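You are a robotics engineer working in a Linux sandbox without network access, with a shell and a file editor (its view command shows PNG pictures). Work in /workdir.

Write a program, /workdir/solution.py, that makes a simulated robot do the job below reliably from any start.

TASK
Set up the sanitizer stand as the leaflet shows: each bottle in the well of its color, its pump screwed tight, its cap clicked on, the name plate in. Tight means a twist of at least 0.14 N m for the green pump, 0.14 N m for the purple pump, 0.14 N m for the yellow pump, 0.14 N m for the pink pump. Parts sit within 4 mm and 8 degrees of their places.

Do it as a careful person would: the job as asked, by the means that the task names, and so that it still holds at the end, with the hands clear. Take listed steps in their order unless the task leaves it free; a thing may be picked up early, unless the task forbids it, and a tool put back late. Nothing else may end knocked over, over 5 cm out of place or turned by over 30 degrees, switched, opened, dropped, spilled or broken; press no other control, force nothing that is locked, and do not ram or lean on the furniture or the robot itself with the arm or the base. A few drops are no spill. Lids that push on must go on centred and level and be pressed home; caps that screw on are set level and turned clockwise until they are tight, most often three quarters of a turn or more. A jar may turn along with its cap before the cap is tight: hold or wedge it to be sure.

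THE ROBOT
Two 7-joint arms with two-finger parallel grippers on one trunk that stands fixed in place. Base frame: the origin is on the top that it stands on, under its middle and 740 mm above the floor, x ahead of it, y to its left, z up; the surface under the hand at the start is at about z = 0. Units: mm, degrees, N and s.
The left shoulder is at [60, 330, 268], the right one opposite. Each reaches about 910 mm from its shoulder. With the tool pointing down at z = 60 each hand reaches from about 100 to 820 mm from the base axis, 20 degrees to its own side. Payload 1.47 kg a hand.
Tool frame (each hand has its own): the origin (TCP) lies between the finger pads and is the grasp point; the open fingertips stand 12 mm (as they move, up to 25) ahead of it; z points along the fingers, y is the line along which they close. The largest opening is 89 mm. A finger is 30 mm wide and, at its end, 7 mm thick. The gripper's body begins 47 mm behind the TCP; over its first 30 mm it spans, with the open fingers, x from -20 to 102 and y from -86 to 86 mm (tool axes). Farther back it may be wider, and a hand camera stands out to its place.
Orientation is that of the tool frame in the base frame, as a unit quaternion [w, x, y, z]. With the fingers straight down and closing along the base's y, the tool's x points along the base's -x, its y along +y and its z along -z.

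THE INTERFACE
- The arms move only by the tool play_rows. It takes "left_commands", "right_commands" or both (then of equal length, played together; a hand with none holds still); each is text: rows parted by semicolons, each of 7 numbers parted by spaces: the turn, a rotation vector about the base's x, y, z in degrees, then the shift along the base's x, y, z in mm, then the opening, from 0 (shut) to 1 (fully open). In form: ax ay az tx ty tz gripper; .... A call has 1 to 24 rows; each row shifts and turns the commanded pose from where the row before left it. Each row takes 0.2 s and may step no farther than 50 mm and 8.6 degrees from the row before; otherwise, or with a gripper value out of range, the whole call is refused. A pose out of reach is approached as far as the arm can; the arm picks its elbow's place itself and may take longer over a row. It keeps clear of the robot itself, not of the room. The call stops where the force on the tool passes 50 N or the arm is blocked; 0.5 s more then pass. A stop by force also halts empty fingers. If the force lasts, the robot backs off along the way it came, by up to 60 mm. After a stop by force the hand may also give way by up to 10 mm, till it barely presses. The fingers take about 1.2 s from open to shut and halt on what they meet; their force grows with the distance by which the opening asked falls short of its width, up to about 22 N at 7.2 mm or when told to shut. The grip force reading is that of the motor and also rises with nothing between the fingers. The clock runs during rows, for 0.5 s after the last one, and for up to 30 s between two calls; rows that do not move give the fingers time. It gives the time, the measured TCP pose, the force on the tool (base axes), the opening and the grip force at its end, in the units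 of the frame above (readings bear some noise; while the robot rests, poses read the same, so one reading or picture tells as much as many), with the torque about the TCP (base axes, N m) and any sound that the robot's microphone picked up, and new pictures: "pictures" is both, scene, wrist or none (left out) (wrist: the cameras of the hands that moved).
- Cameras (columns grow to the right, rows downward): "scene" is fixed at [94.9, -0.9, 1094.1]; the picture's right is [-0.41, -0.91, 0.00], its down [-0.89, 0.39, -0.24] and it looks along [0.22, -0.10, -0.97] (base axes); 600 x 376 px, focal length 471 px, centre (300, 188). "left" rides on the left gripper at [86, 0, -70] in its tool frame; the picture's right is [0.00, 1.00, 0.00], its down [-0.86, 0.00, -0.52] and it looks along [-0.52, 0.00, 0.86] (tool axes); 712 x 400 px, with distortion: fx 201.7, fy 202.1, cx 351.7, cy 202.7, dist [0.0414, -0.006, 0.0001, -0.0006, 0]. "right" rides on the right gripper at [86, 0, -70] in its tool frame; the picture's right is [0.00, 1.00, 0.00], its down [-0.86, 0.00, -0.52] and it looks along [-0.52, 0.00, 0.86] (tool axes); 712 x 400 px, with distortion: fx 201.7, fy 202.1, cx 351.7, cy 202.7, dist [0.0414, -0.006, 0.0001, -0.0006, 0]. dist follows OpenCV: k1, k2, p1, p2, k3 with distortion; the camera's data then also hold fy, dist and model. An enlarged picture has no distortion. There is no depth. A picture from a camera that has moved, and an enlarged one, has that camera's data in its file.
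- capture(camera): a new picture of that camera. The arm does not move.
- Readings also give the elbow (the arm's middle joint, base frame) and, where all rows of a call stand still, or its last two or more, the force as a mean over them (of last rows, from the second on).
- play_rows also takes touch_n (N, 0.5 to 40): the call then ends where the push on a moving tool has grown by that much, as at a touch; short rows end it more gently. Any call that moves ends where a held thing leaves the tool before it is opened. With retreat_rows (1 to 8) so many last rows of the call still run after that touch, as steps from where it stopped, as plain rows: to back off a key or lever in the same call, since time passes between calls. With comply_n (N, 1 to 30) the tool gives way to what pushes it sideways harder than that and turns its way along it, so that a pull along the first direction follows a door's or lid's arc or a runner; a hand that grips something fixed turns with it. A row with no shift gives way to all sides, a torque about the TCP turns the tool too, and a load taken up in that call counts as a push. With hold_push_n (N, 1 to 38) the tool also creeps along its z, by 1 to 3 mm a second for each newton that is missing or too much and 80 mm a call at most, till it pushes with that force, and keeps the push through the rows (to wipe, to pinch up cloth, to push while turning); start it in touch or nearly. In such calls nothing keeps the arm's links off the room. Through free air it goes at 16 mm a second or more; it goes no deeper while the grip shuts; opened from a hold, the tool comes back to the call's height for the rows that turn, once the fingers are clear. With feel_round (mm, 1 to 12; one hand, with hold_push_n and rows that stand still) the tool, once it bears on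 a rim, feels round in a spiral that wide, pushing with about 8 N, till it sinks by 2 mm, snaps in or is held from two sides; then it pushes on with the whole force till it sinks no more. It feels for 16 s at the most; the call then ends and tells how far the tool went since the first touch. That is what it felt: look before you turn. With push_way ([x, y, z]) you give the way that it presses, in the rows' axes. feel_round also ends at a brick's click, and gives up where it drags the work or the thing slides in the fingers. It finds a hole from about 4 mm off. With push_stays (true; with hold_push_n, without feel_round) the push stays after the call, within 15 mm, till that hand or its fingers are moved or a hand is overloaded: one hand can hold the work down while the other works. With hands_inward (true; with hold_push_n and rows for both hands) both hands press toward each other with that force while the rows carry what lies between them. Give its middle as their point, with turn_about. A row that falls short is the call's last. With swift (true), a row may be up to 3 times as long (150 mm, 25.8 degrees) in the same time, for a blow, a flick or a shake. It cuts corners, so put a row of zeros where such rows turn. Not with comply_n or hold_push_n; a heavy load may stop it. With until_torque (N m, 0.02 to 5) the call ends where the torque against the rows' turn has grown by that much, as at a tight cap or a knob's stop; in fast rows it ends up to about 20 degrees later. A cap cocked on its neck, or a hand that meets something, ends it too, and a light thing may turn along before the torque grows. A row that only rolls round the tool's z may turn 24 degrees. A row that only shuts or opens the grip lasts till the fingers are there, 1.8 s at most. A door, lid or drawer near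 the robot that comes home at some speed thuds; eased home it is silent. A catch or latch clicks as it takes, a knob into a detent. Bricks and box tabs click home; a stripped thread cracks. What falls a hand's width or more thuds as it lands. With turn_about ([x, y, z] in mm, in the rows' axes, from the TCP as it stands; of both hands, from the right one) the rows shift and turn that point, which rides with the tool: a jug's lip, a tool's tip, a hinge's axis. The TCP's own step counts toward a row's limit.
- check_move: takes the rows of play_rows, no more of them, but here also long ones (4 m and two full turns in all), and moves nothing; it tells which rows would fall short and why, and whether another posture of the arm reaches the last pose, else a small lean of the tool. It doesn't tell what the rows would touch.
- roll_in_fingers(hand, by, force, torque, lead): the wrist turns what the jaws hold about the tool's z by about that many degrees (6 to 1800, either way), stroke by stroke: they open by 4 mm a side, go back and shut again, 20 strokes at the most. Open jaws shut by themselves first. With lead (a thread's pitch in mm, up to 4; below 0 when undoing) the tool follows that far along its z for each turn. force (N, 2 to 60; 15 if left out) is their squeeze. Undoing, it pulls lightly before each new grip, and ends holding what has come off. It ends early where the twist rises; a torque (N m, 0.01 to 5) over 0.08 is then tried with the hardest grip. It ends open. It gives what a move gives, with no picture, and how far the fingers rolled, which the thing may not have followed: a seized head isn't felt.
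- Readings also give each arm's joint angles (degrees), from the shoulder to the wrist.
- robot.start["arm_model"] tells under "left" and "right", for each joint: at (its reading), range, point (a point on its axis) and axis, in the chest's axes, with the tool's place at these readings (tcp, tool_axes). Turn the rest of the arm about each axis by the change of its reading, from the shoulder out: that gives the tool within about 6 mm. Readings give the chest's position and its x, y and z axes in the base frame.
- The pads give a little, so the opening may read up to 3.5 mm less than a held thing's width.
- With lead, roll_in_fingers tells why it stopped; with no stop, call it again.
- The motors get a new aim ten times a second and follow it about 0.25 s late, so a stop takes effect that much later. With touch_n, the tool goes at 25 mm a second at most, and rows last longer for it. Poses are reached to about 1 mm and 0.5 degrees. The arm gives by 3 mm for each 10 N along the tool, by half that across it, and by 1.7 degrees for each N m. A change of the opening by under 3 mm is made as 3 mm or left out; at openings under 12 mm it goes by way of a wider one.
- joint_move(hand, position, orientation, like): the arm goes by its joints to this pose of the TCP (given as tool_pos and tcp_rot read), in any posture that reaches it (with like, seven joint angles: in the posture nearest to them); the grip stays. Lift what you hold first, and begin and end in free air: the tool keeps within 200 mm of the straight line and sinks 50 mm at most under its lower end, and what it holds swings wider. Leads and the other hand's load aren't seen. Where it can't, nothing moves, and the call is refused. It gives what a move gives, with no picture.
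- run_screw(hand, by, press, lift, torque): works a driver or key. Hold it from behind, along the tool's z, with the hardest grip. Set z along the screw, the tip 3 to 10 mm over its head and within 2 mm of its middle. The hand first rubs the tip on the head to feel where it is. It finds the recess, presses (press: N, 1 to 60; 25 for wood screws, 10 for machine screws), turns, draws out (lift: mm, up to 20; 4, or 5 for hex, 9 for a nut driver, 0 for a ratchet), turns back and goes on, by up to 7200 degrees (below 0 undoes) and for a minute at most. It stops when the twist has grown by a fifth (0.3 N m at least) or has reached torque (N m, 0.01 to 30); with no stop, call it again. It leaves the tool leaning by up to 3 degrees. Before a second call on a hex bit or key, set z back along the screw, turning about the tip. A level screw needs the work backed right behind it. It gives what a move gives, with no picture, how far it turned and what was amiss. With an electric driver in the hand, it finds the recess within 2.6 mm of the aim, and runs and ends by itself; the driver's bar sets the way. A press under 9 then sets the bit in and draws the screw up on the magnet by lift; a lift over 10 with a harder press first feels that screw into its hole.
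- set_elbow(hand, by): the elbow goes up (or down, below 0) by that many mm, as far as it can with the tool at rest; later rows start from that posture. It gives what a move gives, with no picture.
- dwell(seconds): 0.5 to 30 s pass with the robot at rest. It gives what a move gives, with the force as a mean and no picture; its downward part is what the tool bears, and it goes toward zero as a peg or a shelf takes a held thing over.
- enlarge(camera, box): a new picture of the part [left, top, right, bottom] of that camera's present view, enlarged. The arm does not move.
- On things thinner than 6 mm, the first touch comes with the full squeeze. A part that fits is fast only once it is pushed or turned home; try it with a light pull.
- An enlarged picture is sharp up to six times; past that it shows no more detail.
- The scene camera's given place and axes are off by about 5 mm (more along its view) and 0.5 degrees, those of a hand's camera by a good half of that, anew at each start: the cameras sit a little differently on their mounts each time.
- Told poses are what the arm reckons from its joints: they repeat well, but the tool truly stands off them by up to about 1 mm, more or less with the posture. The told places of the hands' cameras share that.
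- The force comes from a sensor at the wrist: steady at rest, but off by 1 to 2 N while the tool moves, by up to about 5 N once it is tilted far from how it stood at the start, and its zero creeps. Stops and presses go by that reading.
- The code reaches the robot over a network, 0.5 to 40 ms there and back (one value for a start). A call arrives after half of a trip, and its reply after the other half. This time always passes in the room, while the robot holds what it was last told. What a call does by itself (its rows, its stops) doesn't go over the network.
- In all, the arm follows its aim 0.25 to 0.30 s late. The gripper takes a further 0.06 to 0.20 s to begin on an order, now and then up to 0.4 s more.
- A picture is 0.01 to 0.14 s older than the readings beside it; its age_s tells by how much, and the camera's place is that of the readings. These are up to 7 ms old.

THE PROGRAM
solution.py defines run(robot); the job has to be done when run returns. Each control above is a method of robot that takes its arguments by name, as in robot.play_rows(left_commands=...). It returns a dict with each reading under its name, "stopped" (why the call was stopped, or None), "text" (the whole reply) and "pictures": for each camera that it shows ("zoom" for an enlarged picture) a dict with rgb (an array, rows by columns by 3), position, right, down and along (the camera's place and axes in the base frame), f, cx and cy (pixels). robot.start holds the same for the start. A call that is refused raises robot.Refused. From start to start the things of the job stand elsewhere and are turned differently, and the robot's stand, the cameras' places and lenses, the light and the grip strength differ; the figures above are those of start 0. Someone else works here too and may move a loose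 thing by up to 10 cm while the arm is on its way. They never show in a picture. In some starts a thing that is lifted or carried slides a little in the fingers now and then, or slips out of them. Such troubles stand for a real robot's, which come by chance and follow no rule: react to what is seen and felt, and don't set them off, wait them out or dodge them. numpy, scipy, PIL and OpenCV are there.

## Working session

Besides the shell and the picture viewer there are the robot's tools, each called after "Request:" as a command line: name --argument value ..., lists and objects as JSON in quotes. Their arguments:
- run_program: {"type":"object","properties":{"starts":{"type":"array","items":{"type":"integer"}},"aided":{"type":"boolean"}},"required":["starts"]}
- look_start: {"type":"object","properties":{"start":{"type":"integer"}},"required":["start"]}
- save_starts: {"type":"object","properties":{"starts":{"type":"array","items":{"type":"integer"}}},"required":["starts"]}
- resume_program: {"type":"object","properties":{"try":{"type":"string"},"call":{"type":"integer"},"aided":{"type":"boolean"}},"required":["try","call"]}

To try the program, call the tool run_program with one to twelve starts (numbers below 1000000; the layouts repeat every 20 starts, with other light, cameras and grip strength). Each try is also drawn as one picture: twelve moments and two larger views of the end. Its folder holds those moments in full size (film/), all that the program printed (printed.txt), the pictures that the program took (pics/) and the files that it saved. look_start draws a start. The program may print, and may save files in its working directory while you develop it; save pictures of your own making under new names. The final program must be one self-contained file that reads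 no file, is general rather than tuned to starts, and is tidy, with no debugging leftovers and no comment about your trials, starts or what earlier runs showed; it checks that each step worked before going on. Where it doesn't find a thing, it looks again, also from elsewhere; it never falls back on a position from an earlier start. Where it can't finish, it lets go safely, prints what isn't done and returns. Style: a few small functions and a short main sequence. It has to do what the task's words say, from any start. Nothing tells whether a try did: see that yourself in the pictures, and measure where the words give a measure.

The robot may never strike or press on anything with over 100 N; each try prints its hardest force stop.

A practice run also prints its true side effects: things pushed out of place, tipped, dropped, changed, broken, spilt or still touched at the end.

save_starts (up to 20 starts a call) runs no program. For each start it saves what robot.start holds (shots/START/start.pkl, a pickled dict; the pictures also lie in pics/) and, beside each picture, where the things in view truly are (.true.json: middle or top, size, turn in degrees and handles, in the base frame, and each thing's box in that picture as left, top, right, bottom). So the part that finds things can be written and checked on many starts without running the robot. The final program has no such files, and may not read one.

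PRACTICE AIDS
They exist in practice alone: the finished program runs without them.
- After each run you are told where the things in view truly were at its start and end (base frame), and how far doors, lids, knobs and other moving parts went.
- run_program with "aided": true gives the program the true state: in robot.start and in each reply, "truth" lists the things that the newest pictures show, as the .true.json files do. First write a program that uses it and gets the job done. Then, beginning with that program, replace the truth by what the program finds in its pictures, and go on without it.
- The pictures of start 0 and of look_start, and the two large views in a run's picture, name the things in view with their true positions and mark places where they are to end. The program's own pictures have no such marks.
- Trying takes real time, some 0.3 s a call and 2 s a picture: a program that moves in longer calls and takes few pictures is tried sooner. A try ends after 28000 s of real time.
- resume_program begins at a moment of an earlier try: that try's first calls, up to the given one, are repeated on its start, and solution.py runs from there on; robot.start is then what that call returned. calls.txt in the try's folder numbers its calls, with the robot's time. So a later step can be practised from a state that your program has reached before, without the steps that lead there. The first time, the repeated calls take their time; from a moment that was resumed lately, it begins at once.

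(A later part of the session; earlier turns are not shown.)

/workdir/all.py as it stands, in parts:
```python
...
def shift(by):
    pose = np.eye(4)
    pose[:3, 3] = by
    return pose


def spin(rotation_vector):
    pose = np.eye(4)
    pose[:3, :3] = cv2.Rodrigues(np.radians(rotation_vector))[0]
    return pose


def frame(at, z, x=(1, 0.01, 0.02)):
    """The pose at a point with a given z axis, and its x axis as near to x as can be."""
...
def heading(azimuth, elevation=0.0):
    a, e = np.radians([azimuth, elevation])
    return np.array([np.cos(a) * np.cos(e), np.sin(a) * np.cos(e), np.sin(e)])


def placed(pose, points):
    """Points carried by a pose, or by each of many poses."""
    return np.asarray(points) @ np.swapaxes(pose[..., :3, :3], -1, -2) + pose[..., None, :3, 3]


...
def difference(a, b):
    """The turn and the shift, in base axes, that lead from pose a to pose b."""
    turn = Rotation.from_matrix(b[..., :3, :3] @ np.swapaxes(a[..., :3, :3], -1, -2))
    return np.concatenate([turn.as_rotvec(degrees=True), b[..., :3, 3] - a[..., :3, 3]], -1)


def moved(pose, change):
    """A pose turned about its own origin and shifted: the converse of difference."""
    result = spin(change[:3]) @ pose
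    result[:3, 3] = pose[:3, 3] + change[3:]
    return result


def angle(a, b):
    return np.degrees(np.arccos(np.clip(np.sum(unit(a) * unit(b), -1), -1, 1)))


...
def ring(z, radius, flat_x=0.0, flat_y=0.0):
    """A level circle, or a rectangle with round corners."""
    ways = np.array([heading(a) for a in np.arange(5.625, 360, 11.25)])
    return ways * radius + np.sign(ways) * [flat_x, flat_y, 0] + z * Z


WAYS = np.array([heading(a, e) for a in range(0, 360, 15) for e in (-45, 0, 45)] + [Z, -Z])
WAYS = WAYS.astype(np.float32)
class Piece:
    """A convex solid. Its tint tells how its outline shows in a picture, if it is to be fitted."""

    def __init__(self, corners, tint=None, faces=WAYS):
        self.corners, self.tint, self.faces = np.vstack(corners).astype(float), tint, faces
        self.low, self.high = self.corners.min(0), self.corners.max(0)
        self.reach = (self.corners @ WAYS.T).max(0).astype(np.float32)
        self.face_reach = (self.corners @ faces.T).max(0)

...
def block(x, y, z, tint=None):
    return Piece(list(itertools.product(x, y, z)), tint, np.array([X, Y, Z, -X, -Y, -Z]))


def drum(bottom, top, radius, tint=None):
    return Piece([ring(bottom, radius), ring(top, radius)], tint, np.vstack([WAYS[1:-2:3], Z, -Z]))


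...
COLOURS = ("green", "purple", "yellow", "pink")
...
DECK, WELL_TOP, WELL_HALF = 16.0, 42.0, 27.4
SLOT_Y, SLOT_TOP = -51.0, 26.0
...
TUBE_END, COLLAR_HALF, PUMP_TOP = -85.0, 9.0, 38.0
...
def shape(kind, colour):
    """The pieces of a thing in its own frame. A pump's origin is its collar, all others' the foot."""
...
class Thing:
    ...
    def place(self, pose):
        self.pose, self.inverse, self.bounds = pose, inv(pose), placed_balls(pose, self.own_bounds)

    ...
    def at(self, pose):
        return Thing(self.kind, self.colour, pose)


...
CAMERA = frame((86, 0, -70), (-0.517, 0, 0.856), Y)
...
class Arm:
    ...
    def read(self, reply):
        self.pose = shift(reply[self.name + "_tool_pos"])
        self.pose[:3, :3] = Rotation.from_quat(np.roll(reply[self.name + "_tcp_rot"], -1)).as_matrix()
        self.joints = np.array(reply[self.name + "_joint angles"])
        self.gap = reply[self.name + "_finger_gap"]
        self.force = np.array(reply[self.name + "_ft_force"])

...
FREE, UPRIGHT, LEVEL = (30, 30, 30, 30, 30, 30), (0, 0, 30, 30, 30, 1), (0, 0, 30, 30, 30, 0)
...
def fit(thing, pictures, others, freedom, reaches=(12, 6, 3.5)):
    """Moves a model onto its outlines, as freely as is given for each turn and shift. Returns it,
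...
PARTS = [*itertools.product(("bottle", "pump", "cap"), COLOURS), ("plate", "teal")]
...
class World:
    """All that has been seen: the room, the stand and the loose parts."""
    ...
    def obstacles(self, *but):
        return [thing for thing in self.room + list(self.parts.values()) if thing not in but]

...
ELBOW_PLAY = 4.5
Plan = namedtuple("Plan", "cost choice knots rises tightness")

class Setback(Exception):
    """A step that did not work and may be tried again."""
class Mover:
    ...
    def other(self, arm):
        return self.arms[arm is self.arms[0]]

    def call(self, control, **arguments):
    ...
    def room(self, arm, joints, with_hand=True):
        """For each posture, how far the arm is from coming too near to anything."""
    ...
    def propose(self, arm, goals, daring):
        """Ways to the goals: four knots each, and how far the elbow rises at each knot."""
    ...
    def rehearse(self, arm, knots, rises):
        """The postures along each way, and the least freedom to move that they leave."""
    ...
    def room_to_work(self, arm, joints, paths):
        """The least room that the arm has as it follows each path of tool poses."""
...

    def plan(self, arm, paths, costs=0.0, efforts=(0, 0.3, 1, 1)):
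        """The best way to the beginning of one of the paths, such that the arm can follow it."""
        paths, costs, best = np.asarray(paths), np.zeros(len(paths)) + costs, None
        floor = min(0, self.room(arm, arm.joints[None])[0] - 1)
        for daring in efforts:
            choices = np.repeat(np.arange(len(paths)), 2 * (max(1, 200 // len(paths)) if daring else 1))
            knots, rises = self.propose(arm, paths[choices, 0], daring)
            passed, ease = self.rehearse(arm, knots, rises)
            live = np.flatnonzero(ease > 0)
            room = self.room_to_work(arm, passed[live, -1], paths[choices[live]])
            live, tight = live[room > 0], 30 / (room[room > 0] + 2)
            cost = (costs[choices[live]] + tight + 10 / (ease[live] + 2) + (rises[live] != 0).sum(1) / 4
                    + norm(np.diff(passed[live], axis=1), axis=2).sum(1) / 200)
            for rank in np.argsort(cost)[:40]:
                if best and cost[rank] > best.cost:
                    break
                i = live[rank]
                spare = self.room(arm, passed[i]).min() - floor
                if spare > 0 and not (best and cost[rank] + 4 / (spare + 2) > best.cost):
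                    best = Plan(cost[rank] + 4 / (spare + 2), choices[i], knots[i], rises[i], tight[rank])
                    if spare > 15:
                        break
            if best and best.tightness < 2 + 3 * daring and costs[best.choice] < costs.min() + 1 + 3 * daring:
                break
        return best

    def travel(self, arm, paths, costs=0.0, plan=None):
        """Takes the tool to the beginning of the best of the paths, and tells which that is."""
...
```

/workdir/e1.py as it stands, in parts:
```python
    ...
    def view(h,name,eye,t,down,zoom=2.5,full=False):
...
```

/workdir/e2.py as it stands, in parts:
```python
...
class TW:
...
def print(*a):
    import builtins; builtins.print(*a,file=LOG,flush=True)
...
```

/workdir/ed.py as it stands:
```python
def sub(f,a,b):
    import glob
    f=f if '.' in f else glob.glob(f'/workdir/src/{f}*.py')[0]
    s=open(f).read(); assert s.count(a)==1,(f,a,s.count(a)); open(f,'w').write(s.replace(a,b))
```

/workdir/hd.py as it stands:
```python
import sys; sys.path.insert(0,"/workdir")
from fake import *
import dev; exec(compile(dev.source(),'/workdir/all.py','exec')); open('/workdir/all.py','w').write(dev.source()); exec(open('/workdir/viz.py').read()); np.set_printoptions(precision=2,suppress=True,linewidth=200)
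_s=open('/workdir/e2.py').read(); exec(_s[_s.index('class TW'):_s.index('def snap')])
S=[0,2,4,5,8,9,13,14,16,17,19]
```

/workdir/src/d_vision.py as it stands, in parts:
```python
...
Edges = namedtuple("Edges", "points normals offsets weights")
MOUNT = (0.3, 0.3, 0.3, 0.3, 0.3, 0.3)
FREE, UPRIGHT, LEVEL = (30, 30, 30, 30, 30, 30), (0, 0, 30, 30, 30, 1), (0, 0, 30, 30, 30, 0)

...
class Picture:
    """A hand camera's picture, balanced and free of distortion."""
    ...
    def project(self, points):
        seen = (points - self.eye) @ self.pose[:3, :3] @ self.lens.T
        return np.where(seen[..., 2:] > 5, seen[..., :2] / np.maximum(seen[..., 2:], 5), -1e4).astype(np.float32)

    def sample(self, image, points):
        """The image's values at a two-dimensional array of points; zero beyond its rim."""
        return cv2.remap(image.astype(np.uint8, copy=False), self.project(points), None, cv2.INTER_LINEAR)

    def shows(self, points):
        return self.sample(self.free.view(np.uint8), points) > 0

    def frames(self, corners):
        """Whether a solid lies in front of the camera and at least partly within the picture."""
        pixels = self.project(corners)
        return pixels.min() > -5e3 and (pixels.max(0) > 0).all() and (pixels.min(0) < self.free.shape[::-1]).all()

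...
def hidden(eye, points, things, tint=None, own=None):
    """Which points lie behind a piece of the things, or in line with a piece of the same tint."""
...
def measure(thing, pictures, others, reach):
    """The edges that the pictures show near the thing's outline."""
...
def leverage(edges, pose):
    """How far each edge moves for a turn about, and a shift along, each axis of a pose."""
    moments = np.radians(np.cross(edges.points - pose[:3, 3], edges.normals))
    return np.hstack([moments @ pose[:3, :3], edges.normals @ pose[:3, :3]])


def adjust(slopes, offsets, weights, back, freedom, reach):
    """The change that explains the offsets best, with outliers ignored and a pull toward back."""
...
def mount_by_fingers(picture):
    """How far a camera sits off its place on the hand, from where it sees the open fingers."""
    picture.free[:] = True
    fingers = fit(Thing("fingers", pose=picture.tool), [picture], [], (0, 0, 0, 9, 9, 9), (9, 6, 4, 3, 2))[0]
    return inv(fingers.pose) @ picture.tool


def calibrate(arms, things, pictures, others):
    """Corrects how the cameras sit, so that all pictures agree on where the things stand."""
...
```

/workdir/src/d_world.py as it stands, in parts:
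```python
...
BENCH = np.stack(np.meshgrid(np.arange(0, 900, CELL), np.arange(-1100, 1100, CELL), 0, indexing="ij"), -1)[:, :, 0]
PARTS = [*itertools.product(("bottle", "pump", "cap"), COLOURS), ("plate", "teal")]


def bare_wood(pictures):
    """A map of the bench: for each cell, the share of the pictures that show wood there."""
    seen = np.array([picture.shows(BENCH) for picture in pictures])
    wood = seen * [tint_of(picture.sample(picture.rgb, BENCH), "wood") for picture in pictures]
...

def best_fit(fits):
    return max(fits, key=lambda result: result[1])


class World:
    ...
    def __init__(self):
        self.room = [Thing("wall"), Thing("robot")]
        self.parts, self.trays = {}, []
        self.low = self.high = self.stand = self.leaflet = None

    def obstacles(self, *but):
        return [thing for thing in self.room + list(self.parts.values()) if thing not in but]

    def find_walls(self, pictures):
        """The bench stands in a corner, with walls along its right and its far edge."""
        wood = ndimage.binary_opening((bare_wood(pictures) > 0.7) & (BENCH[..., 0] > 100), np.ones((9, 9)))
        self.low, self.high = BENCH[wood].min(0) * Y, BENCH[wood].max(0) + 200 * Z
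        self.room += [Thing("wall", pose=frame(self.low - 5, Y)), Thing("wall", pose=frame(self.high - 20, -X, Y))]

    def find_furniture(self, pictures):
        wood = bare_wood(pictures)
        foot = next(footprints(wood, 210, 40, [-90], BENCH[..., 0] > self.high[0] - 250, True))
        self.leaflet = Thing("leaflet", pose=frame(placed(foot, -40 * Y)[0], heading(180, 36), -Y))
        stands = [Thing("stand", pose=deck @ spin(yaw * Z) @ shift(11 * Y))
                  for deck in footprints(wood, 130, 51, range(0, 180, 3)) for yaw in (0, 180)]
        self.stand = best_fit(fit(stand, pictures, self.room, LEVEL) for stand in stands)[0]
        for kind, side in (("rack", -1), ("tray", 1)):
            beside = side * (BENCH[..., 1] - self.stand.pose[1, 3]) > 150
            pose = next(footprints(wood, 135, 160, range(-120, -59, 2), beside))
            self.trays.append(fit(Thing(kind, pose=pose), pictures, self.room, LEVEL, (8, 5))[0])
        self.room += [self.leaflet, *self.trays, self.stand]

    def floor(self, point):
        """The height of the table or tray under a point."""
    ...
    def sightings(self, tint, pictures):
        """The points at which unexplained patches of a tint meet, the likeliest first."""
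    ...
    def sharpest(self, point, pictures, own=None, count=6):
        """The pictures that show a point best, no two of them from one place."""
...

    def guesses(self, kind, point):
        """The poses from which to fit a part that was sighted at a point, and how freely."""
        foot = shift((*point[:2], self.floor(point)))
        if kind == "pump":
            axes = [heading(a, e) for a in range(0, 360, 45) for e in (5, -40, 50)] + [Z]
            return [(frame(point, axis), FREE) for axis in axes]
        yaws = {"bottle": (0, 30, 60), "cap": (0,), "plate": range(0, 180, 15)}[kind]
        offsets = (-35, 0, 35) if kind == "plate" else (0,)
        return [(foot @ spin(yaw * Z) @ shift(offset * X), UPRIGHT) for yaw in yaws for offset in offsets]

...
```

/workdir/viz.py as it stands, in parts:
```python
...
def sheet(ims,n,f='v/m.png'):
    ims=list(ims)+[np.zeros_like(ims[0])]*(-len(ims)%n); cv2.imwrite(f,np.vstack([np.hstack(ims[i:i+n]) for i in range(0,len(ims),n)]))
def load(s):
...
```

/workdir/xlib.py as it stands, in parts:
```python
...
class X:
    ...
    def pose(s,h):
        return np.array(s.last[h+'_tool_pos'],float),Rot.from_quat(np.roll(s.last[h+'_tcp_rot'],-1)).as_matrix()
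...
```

```bash
cd /workdir && cat >> viz.py <<'E'
def wire(pic,things,k=1.0,col=(0,0,255)):
    im=cv2.resize(pic.rgb[:,:,::-1],None,fx=k,fy=k,interpolation=cv2.INTER_CUBIC)
    for t in things:
        for pc in t.pieces:
            C=placed(t.pose,pc.corners)
            if not pic.frames(C): continue
            uv=((pic.project(C)+.5)*k-.5)*16
            if len(C)==8:
                for a,b in((1,3),(3,7),(7,5),(5,1)): cv2.line(im,tuple(uv[a].astype(int)),tuple(uv[b].astype(int)),col,1,cv2.LINE_AA,4)
            else: cv2.polylines(im,[cv2.convexHull(uv.astype(np.int32))],True,col,1,cv2.LINE_AA,4)
    return cv2.resize(im,(int(712*k),int(400*k)))
def world(s):
    L,lo,hi=pickle.load(open(f'/tmp/world{s}.pkl','rb')); w=World(); w.room=[]; w.low,w.high=lo,hi
    for k,c,p in L:
        t=Thing(k,c,p)
        if (k,c) in PARTS: w.parts[k,c]=t
        else: w.room.append(t)
        if k in('rack','tray'): w.trays.append(t)
        if k in('stand','leaflet'): setattr(w,k,t)
    return w
E
cat > /tmp/t16.py <<'E'
exec(open('/tmp/t15.py').read().split("if __name__")[0])
ims=[]
M=pickle.load(open('mounts.pkl','rb'))
for s in [8]:
    arms,shots,pic,T=load(s); w=world(s)
    for a,m in zip(arms,M[s]): a.mount=m
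    P=[pic(d) for d in shots if d['tag'] in('stand',) and d['box']]
    t,q,n=fit(w.stand,P,w.obstacles(w.stand),LEVEL); print(q,n,difference(w.stand.pose,t.pose))
    for p in P[:4]: ims.append(wire(p,[t],1.1))
sheet(ims,2)
E
python3 /tmp/t16.py
```

```text
0.8765427674701064 410 [ 0.   -0.    0.    0.14  0.02  0.  ]
```

View /workdir/v/m.png

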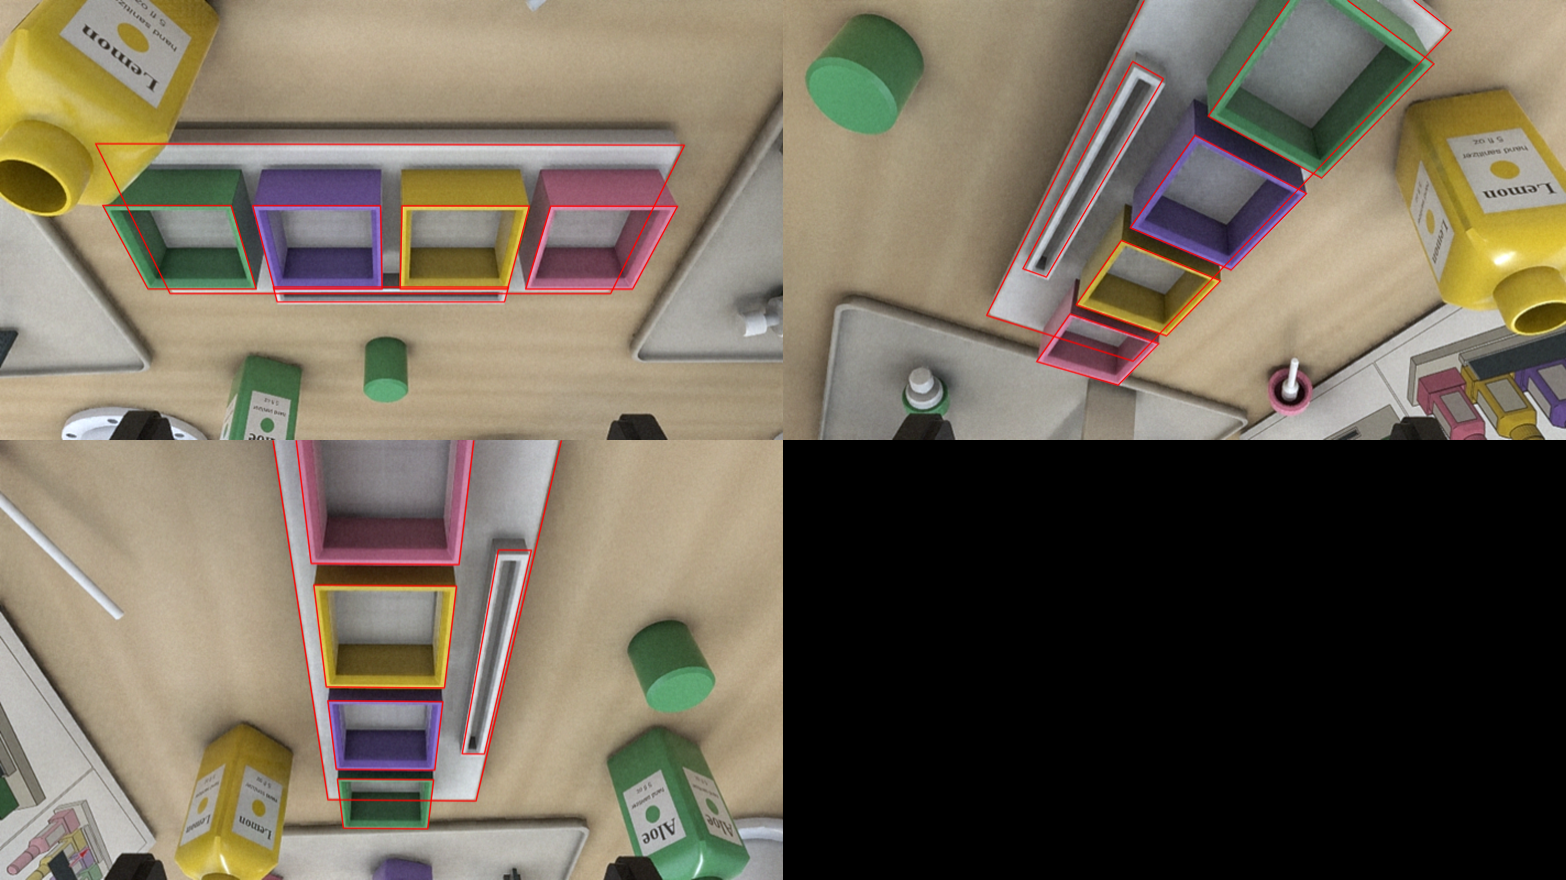

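```bash
cd /workdir && cat > /tmp/t16.py <<'E'
exec(open('/tmp/t15.py').read().split("if __name__")[0])
M=pickle.load(open('mounts.pkl','rb'))
zs=[14,16,24,26,27,28,29,30,42]
xs=np.arange(-140,140,.25); ys=np.arange(-70,45,.25)
acc={z:[0,0] for z in zs}
for s in S:
    arms,shots,pic,T=load(s); w=world(s)
    for a,m in zip(arms,M[s]): a.mount=m
    P=[pic(d) for d in shots if d['tag'] in('stand',) and d['box']]
    t,q,n=fit(w.stand,P,w.obstacles(w.stand),LEVEL)
    for p in P:
      for z in zs:
        G=placed(t.pose,np.stack(np.meshgrid(xs,ys,z),-1)[:,:,0])
        g=G[::8,::8]; h=hidden(p.eye,g.reshape(-1,3)+.01,w.obstacles()).reshape(g.shape[:2])
        v=p.shows(G)&(np.kron(~h,np.ones((8,8)))[:len(ys),:len(xs)]>0)
        acc[z][0]+=p.sample(p.rgb,G)*v[...,None].astype(float); acc[z][1]+=v
I={z:(a/np.maximum(b,1)[...,None]) for z,(a,b) in acc.items()}
for z in zs:
    prof=I[z][:,np.abs(xs)<55].mean((1,2)); d=np.diff(prof); k=[i for i in range(1,120) if abs(d[i])>max(abs(d[i-1]),abs(d[i+1]),1.5)]
    print(z,[(ys[i]+.125,round(d[i],1)) for i in k])
cv2.imwrite('v/m.png',np.vstack([I[z][:130,:,::-1] for z in (16,26,28,30)]+[I[42][150:,:,::-1]]))
E
python3 /tmp/t16.py | sed 's/np.float64//g'
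```

```text
14 [((-68.125), (-1.5)), ((-63.125), (6.8)), ((-61.875), (8.0)), ((-59.125), (-3.8)), ((-56.125), (-132.3)), ((-48.125), (8.5)), ((-46.125), (57.0)), ((-44.125), (36.2)), ((-42.875), (-5.4)), ((-42.125), (15.3)), ((-41.625), (-2.8)), ((-40.125), (31.8))]
16 [((-63.375), (5.8)), ((-61.875), (6.5)), ((-59.375), (-4.0)), ((-58.125), (-3.5)), ((-56.125), (-134.6)), ((-48.125), (8.9)), ((-46.125), (55.1)), ((-44.125), (47.1)), ((-42.875), (-5.2)), ((-42.125), (28.8)), ((-41.375), (-5.8)), ((-40.125), (19.0))]
24 [((-63.875), (2.3)), ((-62.625), (2.6)), ((-61.875), (3.2)), ((-59.125), (-2.8)), ((-56.125), (3.8)), ((-54.625), (-4.2)), ((-52.625), (-8.4)), ((-50.125), (-15.8)), ((-48.875), (1.6)), ((-47.625), (7.4)), ((-46.625), (8.0)), ((-43.875), (-4.5)), ((-42.375), (-11.4))]
26 [((-64.875), (2.0)), ((-64.125), (2.2)), ((-63.125), (1.9)), ((-58.375), (3.5)), ((-56.125), (3.8)), ((-52.375), (-14.6)), ((-48.375), (8.4)), ((-47.375), (9.8)), ((-45.875), (5.7)), ((-42.875), (-14.0))]
27 [((-64.875), (1.9)), ((-64.125), (2.3)), ((-63.125), (1.8)), ((-57.875), (4.8)), ((-56.625), (7.6)), ((-52.625), (-13.5)), ((-47.375), (13.9)), ((-45.875), (7.1)), ((-43.125), (-17.3))]
28 [((-65.125), (2.0)), ((-64.125), (2.3)), ((-63.125), (1.6)), ((-56.375), (12.6)), ((-53.625), (-12.7)), ((-50.625), (-2.4)), ((-46.125), (13.0)), ((-43.375), (-21.5))]
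29 [((-65.375), (1.9)), ((-64.125), (2.3)), ((-56.625), (9.6)), ((-53.125), (-12.7)), ((-47.875), (4.7)), ((-45.875), (8.1)), ((-43.375), (-18.6)), ((-42.125), (-4.8))]
30 [((-65.375), (1.9)), ((-64.375), (2.4)), ((-56.875), (8.2)), ((-54.375), (-5.2)), ((-53.375), (-9.4)), ((-51.875), (-5.0)), ((-49.375), (1.5)), ((-48.125), (2.7)), ((-46.375), (6.2)), ((-43.625), (-4.2)), ((-42.125), (-29.2))]
42 [((-67.125), (2.1)), ((-65.625), (2.0)), ((-61.625), (-1.6)), ((-58.875), (3.6)), ((-56.625), (-2.8)), ((-55.625), (-3.5)), ((-49.625), (2.3)), ((-46.875), (-3.3)), ((-44.625), (-1.6))][ WARN:0@33.372] global loadsave.cpp:1063 imwrite_ Unsupported depth image for selected encoder is fallbacked to CV_8U.
```

View /workdir/v/m.png

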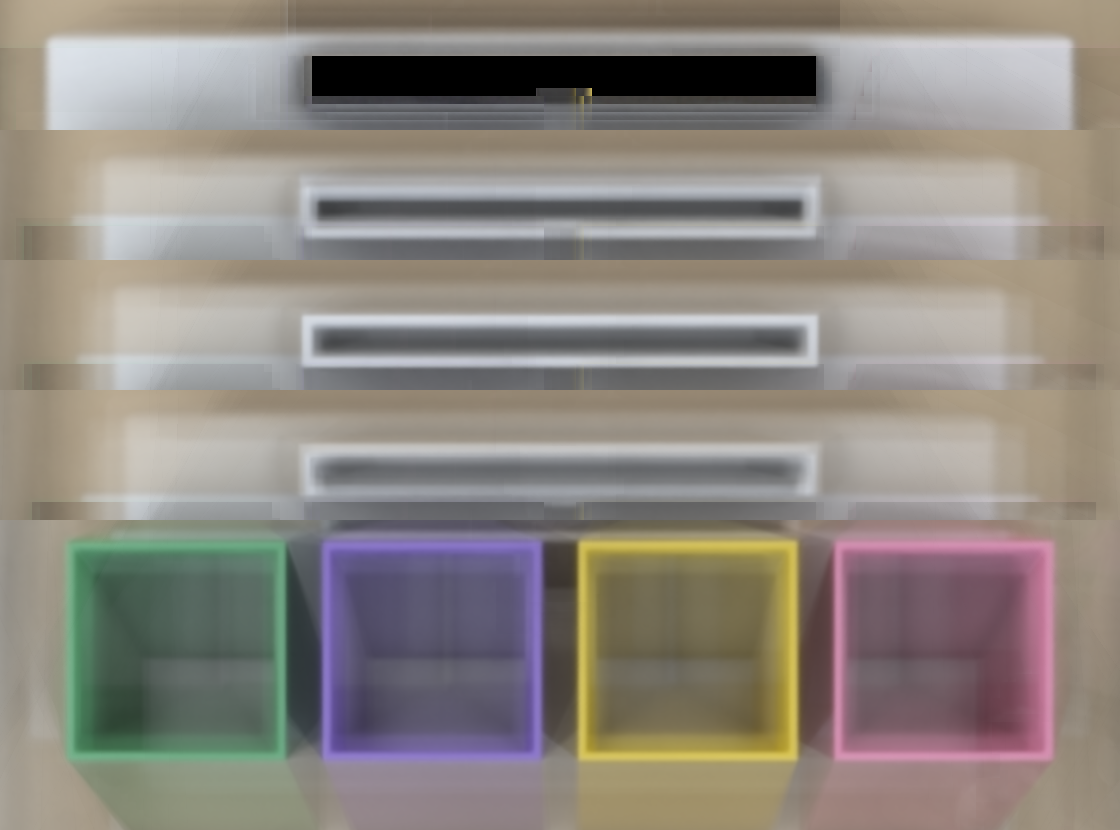

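```bash
cd /workdir && python3 -c "
from ed import sub
sub('b','SLOT_Y, SLOT_TOP = -51.0, 26.0','SLOT_Y, SLOT_TOP = -50.0, 28.0')" && cat > /tmp/t16.py <<'E'
exec(open('/tmp/t15.py').read().split("if __name__")[0])
ims=[]
M=pickle.load(open('mounts.pkl','rb'))
for s,ii in [(0,(0,5)),(17,(1,4))]:
    arms,shots,pic,T=load(s); w=world(s)
    for a,m in zip(arms,M[s]): a.mount=m
    P=[pic(d) for d in shots if 'pump' in d['tag']]
    for i in ii: ims.append(wire(P[i],w.room[5:]+list(w.parts.values()),1.0))
sheet(ims,2)
E
python3 /tmp/t16.py
```

```text
(no output)
```

View /workdir/v/m.png

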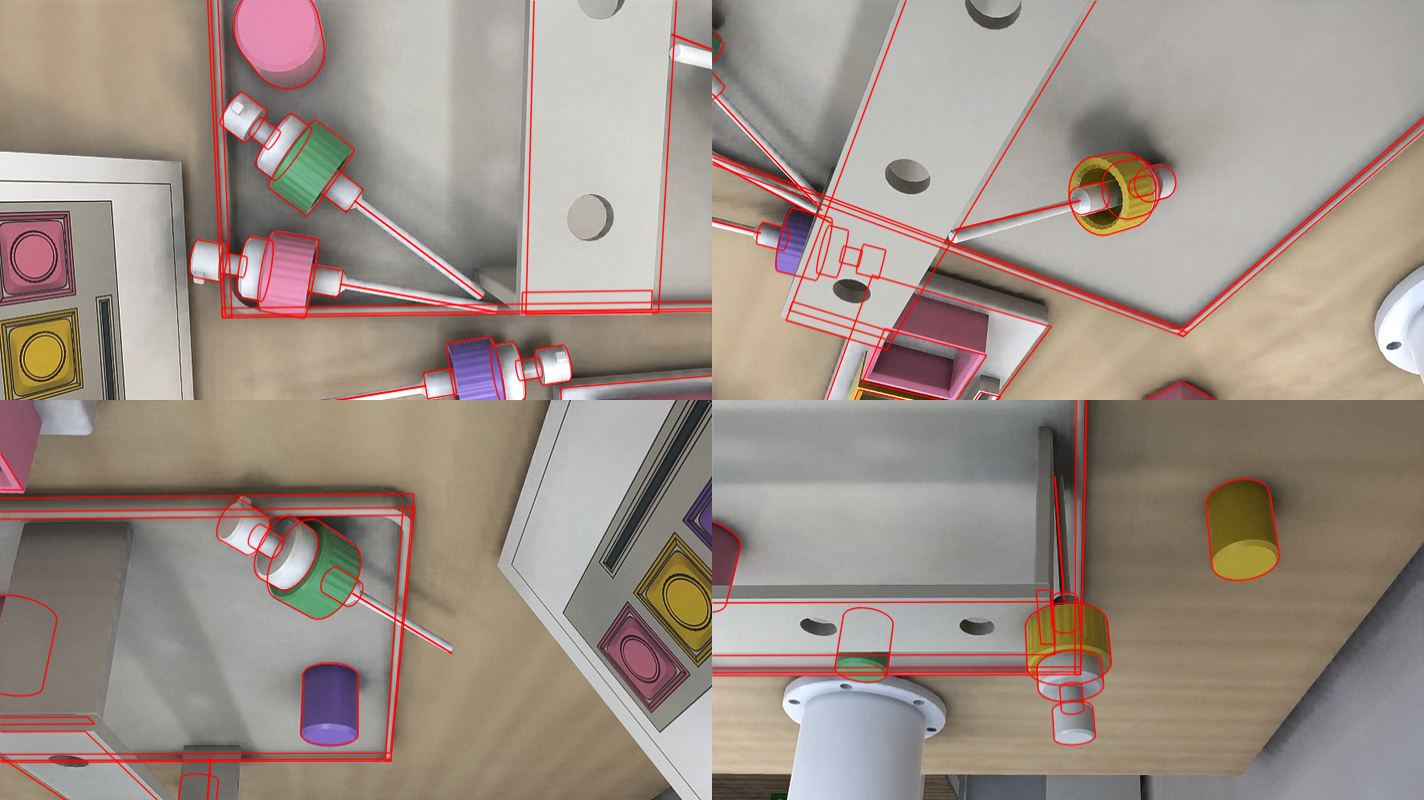

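```bash
cd /workdir && cat > /tmp/t16.py <<'E'
exec(open('/tmp/t15.py').read().split("if __name__")[0])
M=pickle.load(open('mounts.pkl','rb'))
xs=np.arange(-140,140,.25); ys=np.arange(0,64,.25); zz=np.arange(100,-4,-.25)
grids={'top':np.stack(np.meshgrid(xs,ys,88),-1)[:,:,0],'side':np.stack(np.meshgrid(xs,52,zz),-1)[0].transpose(1,0,2)}
acc={z:[0,0] for z in grids}; tops=[]
for s in S:
    arms,shots,pic,T=load(s); w=world(s); t=TW(T).by['rack',None]
    for a,m in zip(arms,M[s]): a.mount=m
    P=[pic(d) for d in shots if (d['tag'] in('survey',) or 'pump' in d['tag']) and d['box']]
    a0=[0,0]
    for p in P:
      for z,g in grids.items():
        G=placed(t.pose,g)
        if z=='side' and placed(t.inverse,p.eye)[0,1]<100: continue
        v=p.shows(G); im=p.sample(p.rgb,G)*v[...,None].astype(float)
        acc[z][0]+=im; acc[z][1]+=v
        if z=='top': a0[0]+=im; a0[1]+=v
    tops.append(cv2.resize(a0[0]/np.maximum(a0[1],1)[...,None],None,fx=.25,fy=.25))
I={z:(a/np.maximum(b,1)[...,None]) for z,(a,b) in acc.items()}
tops.append(tops[0]*0)
cv2.imwrite('v/m.png',np.vstack([I[z] for z in grids]+[np.hstack(tops[i:i+4]) for i in(0,4,8)])[:,:,::-1].astype(np.uint8))
E
python3 /tmp/t16.py
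```

```text
(no output)
```

View /workdir/v/m.png

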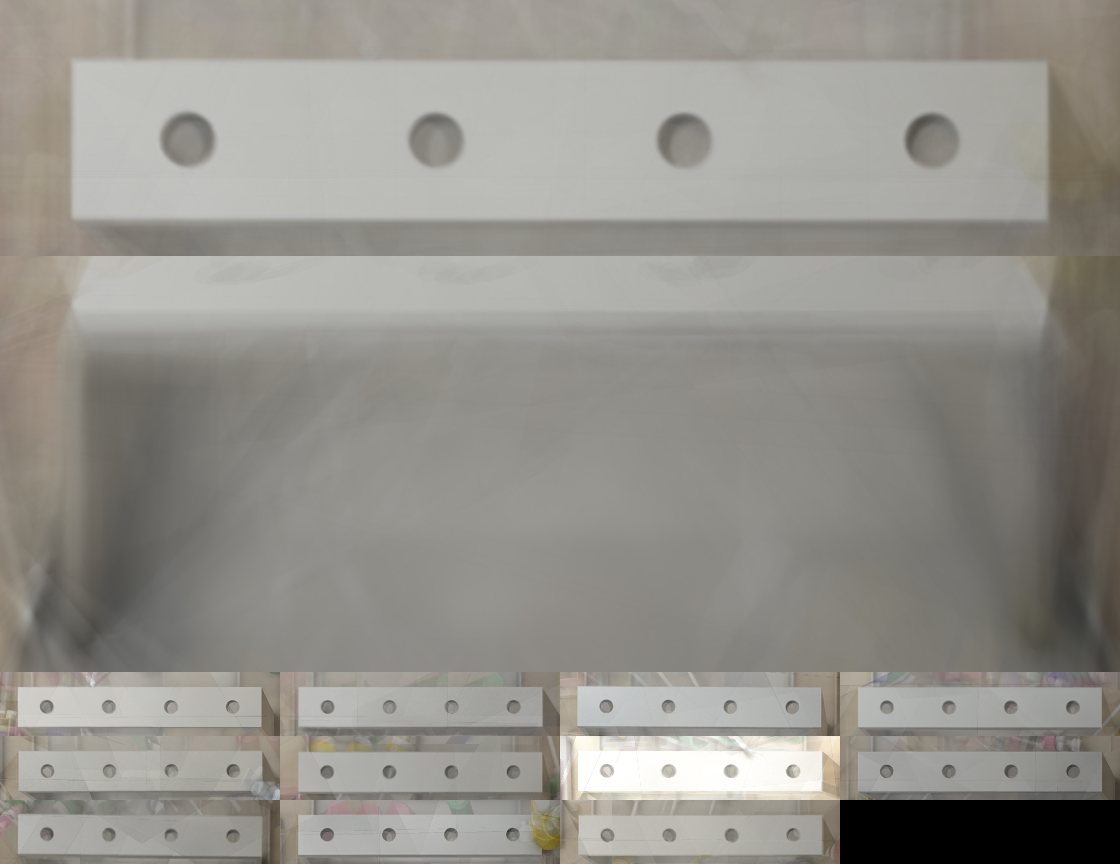

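```bash
cd /workdir && python3 - <<'E'
from ed import sub
sub('b','''[block((-122, 122), (12, 52), (83, 88), "white")]
                + [block((s * 116, s * 122), (12, 52), (4, 83)) for s in (-1, 1)])''','''[block((-122, 122), (15, 55), (82, 88), "white")]
                + [block((s * 118, s * 122), (15, 55), (4, 82)) for s in (-1, 1)])''')
sub('b','''drum(TUBE_END, -21, 0.1, "line")]''','''drum(TUBE_END, -21, 2), drum(TUBE_END, -21, 0.1, "line")]''')
sub('d_v','''def fit(thing, pictures, others, freedom, reaches=(12, 6, 3.5)):
    """Moves a model onto its outlines, as freely as is given for each turn and shift. Returns it,
    the share of its outline that is borne out, and how many points of that were in view."""
    first = thing.pose
    for reach in reaches:
        edges = measure(thing, pictures, others, reach)
        slopes = leverage(edges, shift(thing.pose[:3, 3]))
        change = adjust(slopes, *edges[2:], difference(thing.pose, first), freedom, reach)
        thing = thing.at(moved(thing.pose, change))
    near = (edges.weights > 0) * np.exp(-((edges.offsets - slopes @ change) * edges.weights / 2) ** 2)
    return thing, near.sum() / (len(near) + 3), len(near)
''','''def fit(thing, pictures, others, freedom, reaches=(12, 6, 3.5), pivot=None):
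    """Moves a model onto its outlines, as freely as is given for each turn and shift of the pivot.
    Returns it, the share of its outline that is borne out, and how many points of that were in view."""
    pivot = shift(thing.pose[:3, 3]) if pivot is None else pivot
    first, motion = inv(pivot) @ thing.pose, np.eye(4)
    for reach in reaches:
        edges = measure(thing, pictures, others, reach)
        slopes = leverage(edges, pivot @ shift(motion[:3, 3]))
        change = adjust(slopes, *edges[2:], difference(motion, np.eye(4)), freedom, reach)
        motion = moved(motion, change)
        thing = thing.at(pivot @ motion @ first)
    near = (edges.weights > 0) * np.exp(-((edges.offsets - slopes @ change) * edges.weights / 2) ** 2)
    return Fit(thing, near.sum() / (len(near) + 3), len(near))
''')
sub('d_v','''MOUNT = (''','''Fit = namedtuple("Fit", "thing quality count")
MOUNT = (''')
sub('d_v','''        if piece is not own:
''','''        if own is None or not (own in thing.pieces and piece.low[2] == own.low[2] and piece.high[2] == own.high[2] and (piece is own or own.tint == "line")):
''')
E
grep -n "own" src/d_vision.py
```

```text
88:        known = np.zeros(self.free.shape, np.uint8)
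93:                    cv2.fillConvexPoly(known, cv2.convexHull(self.project(corners)).astype(np.int32), 1)
94:        known = cv2.dilate(known, np.ones((9, 9))) > 0
95:        patches = (self.patches[tint] & ~known).astype(np.uint8)
97:        return [cv2.convexHull(line) for line in outlines if cv2.contourArea(line) > 40], known
133:def hidden(eye, points, things, tint=None, own=None):
142:        if own is None or not (own in thing.pieces and piece.low[2] == own.low[2] and piece.high[2] == own.high[2] and (piece is own or own.tint == "line")):
```

```bash
cd /workdir && python3 - <<'E'
from ed import sub
sub('d_v','''if own is None or not (own in thing.pieces and piece.low[2] == own.low[2] and piece.high[2] == own.high[2] and (piece is own or own.tint == "line")):''','if piece is not own:')
sub('b','''drum(TUBE_END, -21, 2), drum(TUBE_END, -21, 0.1, "line")]''','''drum(TUBE_END, -21, 0.1, "line", skin=2)]''')
sub('a','''    def __init__(self, corners, tint=None, faces=WAYS):''','''    def __init__(self, corners, tint=None, faces=WAYS, skin=0):''')
sub('a','''(self.corners @ WAYS.T).max(0).astype(np.float32)''','''(self.corners @ WAYS.T).max(0).astype(np.float32) + skin''')
sub('a','''def drum(bottom, top, radius, tint=None):
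    return Piece([ring(bottom, radius), ring(top, radius)], tint, np.vstack([WAYS[1:-2:3], Z, -Z]))''','''def drum(bottom, top, radius, tint=None, skin=0):
    return Piece([ring(bottom, radius), ring(top, radius)], tint, np.vstack([WAYS[1:-2:3], Z, -Z]), skin)''')
sub('e','''    def plan(self, arm, paths, costs=0.0, efforts=(0, 0.3, 1, 1)):
        """The best way to the beginning of one of the paths, such that the arm can follow it."""
        paths, costs, best = np.asarray(paths), np.zeros(len(paths)) + costs, None
        floor = min(0, self.room(arm, arm.joints[None])[0] - 1)
        for daring in efforts:
            choices = np.repeat(np.arange(len(paths)), 2 * (max(1, 200 // len(paths)) if daring else 1))
            knots, rises = self.propose(arm, paths[choices, 0], daring)
            passed, ease = self.rehearse(arm, knots, rises)
            live = np.flatnonzero(ease > 0)
            room = self.room_to_work(arm, passed[live, -1], paths[choices[live]])
            live, tight = live[room > 0], 30 / (room[room > 0] + 2)
            cost = (costs[choices[live]] + tight + 10 / (ease[live] + 2) + (rises[live] != 0).sum(1) / 4
                    + norm(np.diff(passed[live], axis=1), axis=2).sum(1) / 200)
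            for rank in np.argsort(cost)[:40]:
                if best and cost[rank] > best.cost:
                    break
                i = live[rank]
                spare = self.room(arm, passed[i]).min() - floor
                if spare > 0 and not (best and cost[rank] + 4 / (spare + 2) > best.cost):
                    best = Plan(cost[rank] + 4 / (spare + 2), choices[i], knots[i], rises[i], tight[rank])
                    if spare > 15:
                        break
''','''    def drafts(self, arm, paths, costs, daring):
        """Plans that end well, the best first. What they would meet on their way is still open."""
        choices = np.repeat(np.arange(len(paths)), 2 * (max(1, 200 // len(paths)) if daring else 1))
        knots, rises = self.propose(arm, paths[choices, 0], daring)
        passed, ease = self.rehearse(arm, knots, rises)
        live = np.flatnonzero(ease > 0)
        rooms = self.room_to_work(arm, passed[live, -1], paths[choices[live]])
        effort = (rises != 0).sum(1) / 4 + norm(np.diff(passed, axis=1), axis=2).sum(1) / 200
        plans = [Plan(costs[choices[i]] + effort[i] + 30 / (room + 2) + 10 / (ease[i] + 2), choices[i],
                      knots[i], rises[i], passed[i], 30 / (room + 2)) for i, room in zip(live, rooms) if room > 0]
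        return sorted(plans, key=lambda plan: plan.cost)

    def plan(self, arm, paths, costs=0.0, efforts=(0, 0.3, 1, 1, 1)):
        """The best way to the beginning of one of the paths, such that the arm can follow it."""
        paths, costs, best = np.asarray(paths), np.zeros(len(paths)) + costs, None
        floor = min(0, self.room(arm, arm.joints[None])[0] - 1)
        for daring in efforts if len(paths) else ():
            for plan in self.drafts(arm, paths, costs, daring)[:40]:
                if best and plan.cost > best.cost:
                    break
                spare = self.room(arm, plan.postures).min() - floor
                if spare > 0 and not (best and plan.cost + 4 / (spare + 2) > best.cost):
                    best = plan._replace(cost=plan.cost + 4 / (spare + 2))
                    if spare > 15:
                        break
''')
sub('e','"cost choice knots rises tightness"','"cost choice knots rises postures tightness"')
sub('d_w','''        self.room = [Thing("wall"), Thing("robot")]
        self.parts, self.trays = {}, []''','''        self.room = [Thing("wall"), Thing("wall", pose=frame(-330 * X, X, Y)), Thing("robot")]
        self.parts, self.trays, self.unexplored = {}, [], []''')
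sub('d_w','''in self.room + list(self.parts.values()) if''','''in [*self.room, *self.unexplored, *self.parts.values()] if''')
sub('d_w','''Thing("wall", pose=frame(self.high - 20, -X, Y))]
''','''Thing("wall", pose=frame(self.high - 20, -X, Y))]
        self.unexplored = [Thing("wall", pose=shift(150 * Z)),
                           Thing("wall", pose=frame((self.high[0] - 230) * X, heading(180, 36), Y))]
''')
sub('d_w','''        self.room += [self.leaflet, *self.trays, self.stand]
''','''        self.room += [self.leaflet, *self.trays, self.stand]
        self.unexplored = []
''')
sub('d_w','''def best_fit(fits):
    return max(fits, key=lambda result: result[1])''','''def best_fit(fits):
    return max(fits, key=lambda result: result.quality, default=Fit(None, 0, 0))''')
s=open('src/d_world.py').read()
s=s[:s.index('    def guesses(')]+'''    def guesses(self, kind, point, toppled):
        """The poses from which to fit a part that was sighted at a point."""
        if kind == "pump":
            return [frame(point, heading(a, e)) for a in range(0, 360, 45) for e in (5, -40, 50)] + [shift(point)]
        foot = shift((*point[:2], self.floor(point)))
        return [foot @ spin(yaw * Z) @ shift(offset * X) @ rest for rest, yaws in RESTS[kind][:None if toppled else 1]
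                for yaw in yaws for offset in ((-35, 0, 35) if kind == "plate" else (0,))]

    def identify(self, kinds, colour, point, pictures, toppled):
        """The part that best explains a sighting, and how well."""
        things, pictures, fits = self.obstacles(), self.sharpest(point, pictures), []
        for kind in kinds if len(pictures) > 1 else ():
            freedom = FREE if kind == "pump" else UPRIGHT
            rough = [fit(Thing(kind, colour, pose), pictures[:3], [], freedom, (14, 8))
                     for pose in self.guesses(kind, point, toppled)]
            for result in sorted(rough, key=lambda result: -result.quality)[:len(rough) // 8 + 1]:
                fits.append(fit(result.thing, pictures, things, FREE if toppled else freedom, (10, 6, 4, 3.5)))
        return best_fit(fits)

    def missing(self):
        return [key for key in PARTS if key not in self.parts]

    def search(self, pictures, toppled=False):
        """Looks for the missing parts among all that the known things do not account for."""
        for needed, colour in itertools.product((0.6, 0.5), (*COLOURS, "teal")):
            tried = []
            while kinds := [kind for kind, tint in self.missing() if tint == colour]:
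                points = [p for p in self.sightings(colour, pictures) if all(norm(p - q) > 20 for q in tried)]
                if not points:
                    break
                tried.append(points[0])
                thing, quality, _ = self.identify(kinds, colour, points[0], pictures, toppled)
                if quality > needed:
                    self.parts[thing.kind, colour] = thing

    def refit(self, thing, pictures, freedom, reaches=(8, 5, 3.5)):
        """Corrects where a thing is. Tells by how far, or inf if the pictures do not bear it out."""
        found = fit(thing, pictures, self.obstacles(thing), freedom, reaches)
        if found.quality < 0.45:
            return np.inf
        distance = norm(found.thing.bounds - thing.bounds, axis=1).max()
        thing.place(found.thing.pose)
        return distance

    def strays(self, pictures):
        """The parts that the pictures ought to show, but do not show where they last were."""
        return [thing for thing in self.parts.values()
                if (found := fit(thing, pictures, self.obstacles(thing), NEARBY, (5, 3.5))).count > 18
                and found.quality < 0.25]


'''
s=s.replace('''("plate", "teal")]
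''','''("plate", "teal")]
# The ways in which a part can rest, upright first, each with the turns from which to fit it.
RESTS = {"bottle": [(np.eye(4), (0, 30, 60)), (frame((-48, 0, 22), X, Z), range(0, 360, 20))],
         "cap": [(np.eye(4), (0,)), (frame((-18, 0, 15.5), X, Z), range(0, 180, 30))],
         "plate": [(np.eye(4), range(0, 180, 15)), (frame((0, -20, 2), Y, X), range(0, 180, 15))]}
''',1)
open('src/d_world.py','w').write(s)
sub('d_v','''MOUNT = (0.3, 0.3, 0.3, 0.3, 0.3, 0.3)
''','''MOUNT, NEARBY = (0.3, 0.3, 0.3, 0.3, 0.3, 0.3), (3, 3, 3, 3, 3, 2)
''')
E
cat > src/f_look.py <<'E'
# ---------------------------------------------------------------- looking

FINGER_BOX, NEAR_BOX, FAR_BOX = (232, 215, 472, 350), (178, 0, 534, 200), (210, 150, 494, 310)
VIEWS = np.array([frame(0 * Z, -Z, heading(yaw)) @ spin(-tilt * Y) @ shift(-CAMERA[:3, 3] - 270 * heading(180, 68))
                  for yaw in range(0, 360, 30) for tilt in (-70, -55, -22, 0, 20, 35)])


class Scout(Mover):
    """Takes the cameras to where they see well, and keeps the world up to date."""

    def __init__(self, robot):
        super().__init__(robot, World())
        self.parked = None

    def picture(self, arm, box=None):
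        reply = (self.call("capture", camera=arm.name) if box is None
                 else self.call("enlarge", camera=arm.name, box=[int(side) for side in box]))
        return Picture(next(iter(reply["pictures"].values())), arm, self.arms)

    def zoom(self, arm, points):
        """An enlarged picture that takes in the points."""
        seen = placed(inv(arm.pose @ CAMERA), points)
        pixels = np.clip(seen[:, :2] / np.maximum(seen[:, 2:], 10) * 204 + (352, 203), 0, (712, 400))
        half = np.clip((np.ptp(pixels, axis=0) / (1.78, 1)).max() / 2 + 8, 36, 200) * np.array([1.78, 1])
        middle = np.clip((pixels.min(0) + pixels.max(0)) / 2, half, (712, 400) - half)
        return self.picture(arm, (*(middle - half), *(middle + half)))

    def arms_for(self, point):
        """Both arms, the handier one first."""
        return sorted(self.arms, key=lambda arm: -arm.side * point[1] + 100 * (arm is self.parked))

    def park(self, arm):
        choices = list(itertools.product((60, 40, 20, 0, -20), range(0, 360, 45)))
        paths = [[frame(arm.points[0] + 320 * heading(out * arm.side) + 100 * Z, -Z, heading(yaw))]
                 for out, yaw in choices]
        self.travel(arm, paths, [-out / 20 for out, _ in choices])
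        self.parked = arm

    def make_way(self, arm):
        if self.parked is not self.other(arm):
            self.park(self.other(arm))

    def view(self, arm, point, earlier=(), own=None):
        """Takes the camera to where it sees a point freely, from another side than the earlier pictures."""
        self.make_way(arm)
        poses = shift(point) @ VIEWS
        eyes, things = (poses @ CAMERA)[:, :3, 3], self.world.obstacles(own)
        costs = np.array([10 * hidden(eye, point + WAYS[::3] * (25, 25, 8), things).mean() for eye in eyes])
        for picture in earlier:
            costs += np.maximum(0, 60 - angle(eyes - point, picture.eye - point)) / 10
        self.travel(arm, poses[:, None], costs)

    def survey(self):
        """Finds the walls, then passes each camera over its half of the bench and finds all the rest."""
        world, pictures = self.world, []
        for arm in self.arms:
            arm.mount = mount_by_fingers(self.picture(arm, FINGER_BOX))
            pictures += [self.picture(arm), self.picture(arm, NEAR_BOX)]
        world.find_walls(pictures)
        stations = world.low[1] + 150 + 195 * np.arange(6)
        choices = list(itertools.product((0, -40, 40, -80), (0, -25, 25)))
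        for arm, y in zip(np.repeat(self.arms[::-1], 3), stations[[2, 1, 0, 5, 4, 3]]):
            self.make_way(arm)
            with suppress(Setback):
                self.travel(arm, [[frame((400 + x, y, 290), -Z, heading(yaw))] for x, yaw in choices],
                            [abs(x) / 40 + abs(yaw) / 10 for x, yaw in choices])
                pictures += [self.picture(arm, box) for box in (NEAR_BOX, FAR_BOX, None)]
        world.find_furniture(pictures)
        world.search(pictures)
        self.sharpen(pictures)

    def sharpen(self, pictures):
        """Calibrates both cameras with views of the stand from other sides, then corrects all places."""
        world = self.world
        middle = placed(world.stand.pose, WELL_TOP * Z)[0]
        for arm, _ in itertools.product(self.arms, range(2)):
            with suppress(Setback):
                self.view(arm, middle, [picture for picture in pictures if picture.arm is arm][-2:], world.stand)
                pictures.append(self.picture(arm, NEAR_BOX))
        standing = [thing for thing in world.parts.values() if thing.kind in ("bottle", "cap")]
        for thing in standing:
            thing.place(shift((world.floor(thing.pose[:3, 3]) - thing.pose[2, 3]) * Z) @ thing.pose)
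        sharp = [picture for picture in pictures if picture.lens[0, 0] > 300]
        calibrate(self.arms, [world.stand, *standing], sharp, world.obstacles())
        for tray in world.trays:
            world.refit(tray, sharp, LEVEL)
        for thing in world.parts.values():
            if thing not in standing:
                world.refit(thing, world.sharpest(thing.bounds[0, :3], pictures, thing),
                            FREE if thing.kind == "pump" else UPRIGHT)

    def look_for_missing(self, near):
        """Looks about from all sides, beginning near a point, until every part is found."""
        world, pictures = self.world, []
        spots = [np.array([x, y, 20]) for x in (200, 420) for y in world.low[1] + 170 + 230 * np.arange(5)]
        for spot in [near] + sorted(spots, key=lambda spot: norm(spot - near)):
            for count, arm in enumerate(np.repeat(self.arms_for(spot), (3, 1))):
                if not world.missing():
                    return
                with suppress(Setback):
                    self.view(arm, spot, pictures[::-2][:count])
                    pictures += [self.picture(arm), self.picture(arm, NEAR_BOX)]
                    if count:
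                        world.search(pictures[-12:], toppled=True)

    def lose(self, *things):
        """Searches afresh for things that are not where they were thought to be."""
        for thing in things:
            self.world.parts.pop((thing.kind, thing.colour), None)
        self.look_for_missing(things[0].pose[:3, 3] * (X + Y) + 20 * Z)

    def inspect(self, arm, thing):
        """Measures a thing from two sides."""
        pictures = []
        for _ in range(2):
            self.view(arm, thing.bounds[0, :3], pictures, thing)
            pictures.append(self.zoom(arm, thing.outskirts()))
        if self.world.refit(thing, pictures, FREE, (12, 8, 5, 3.5)) == np.inf:
            self.lose(thing)
            raise Setback(f"the {thing} has been moved")


E
python3 - <<'E'
import sys; sys.path.insert(0,'/workdir')
from ed import sub
sub('a','from functools','from contextlib import suppress\nfrom functools')
sub('b','''        return Thing(self.kind, self.colour, pose)
''','''        return Thing(self.kind, self.colour, pose)

    def outskirts(self, margin=8):
        return placed(self.pose, list(itertools.product(*zip(self.low - margin, self.high + margin))))
''')
E
```

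```text
(no output)
```

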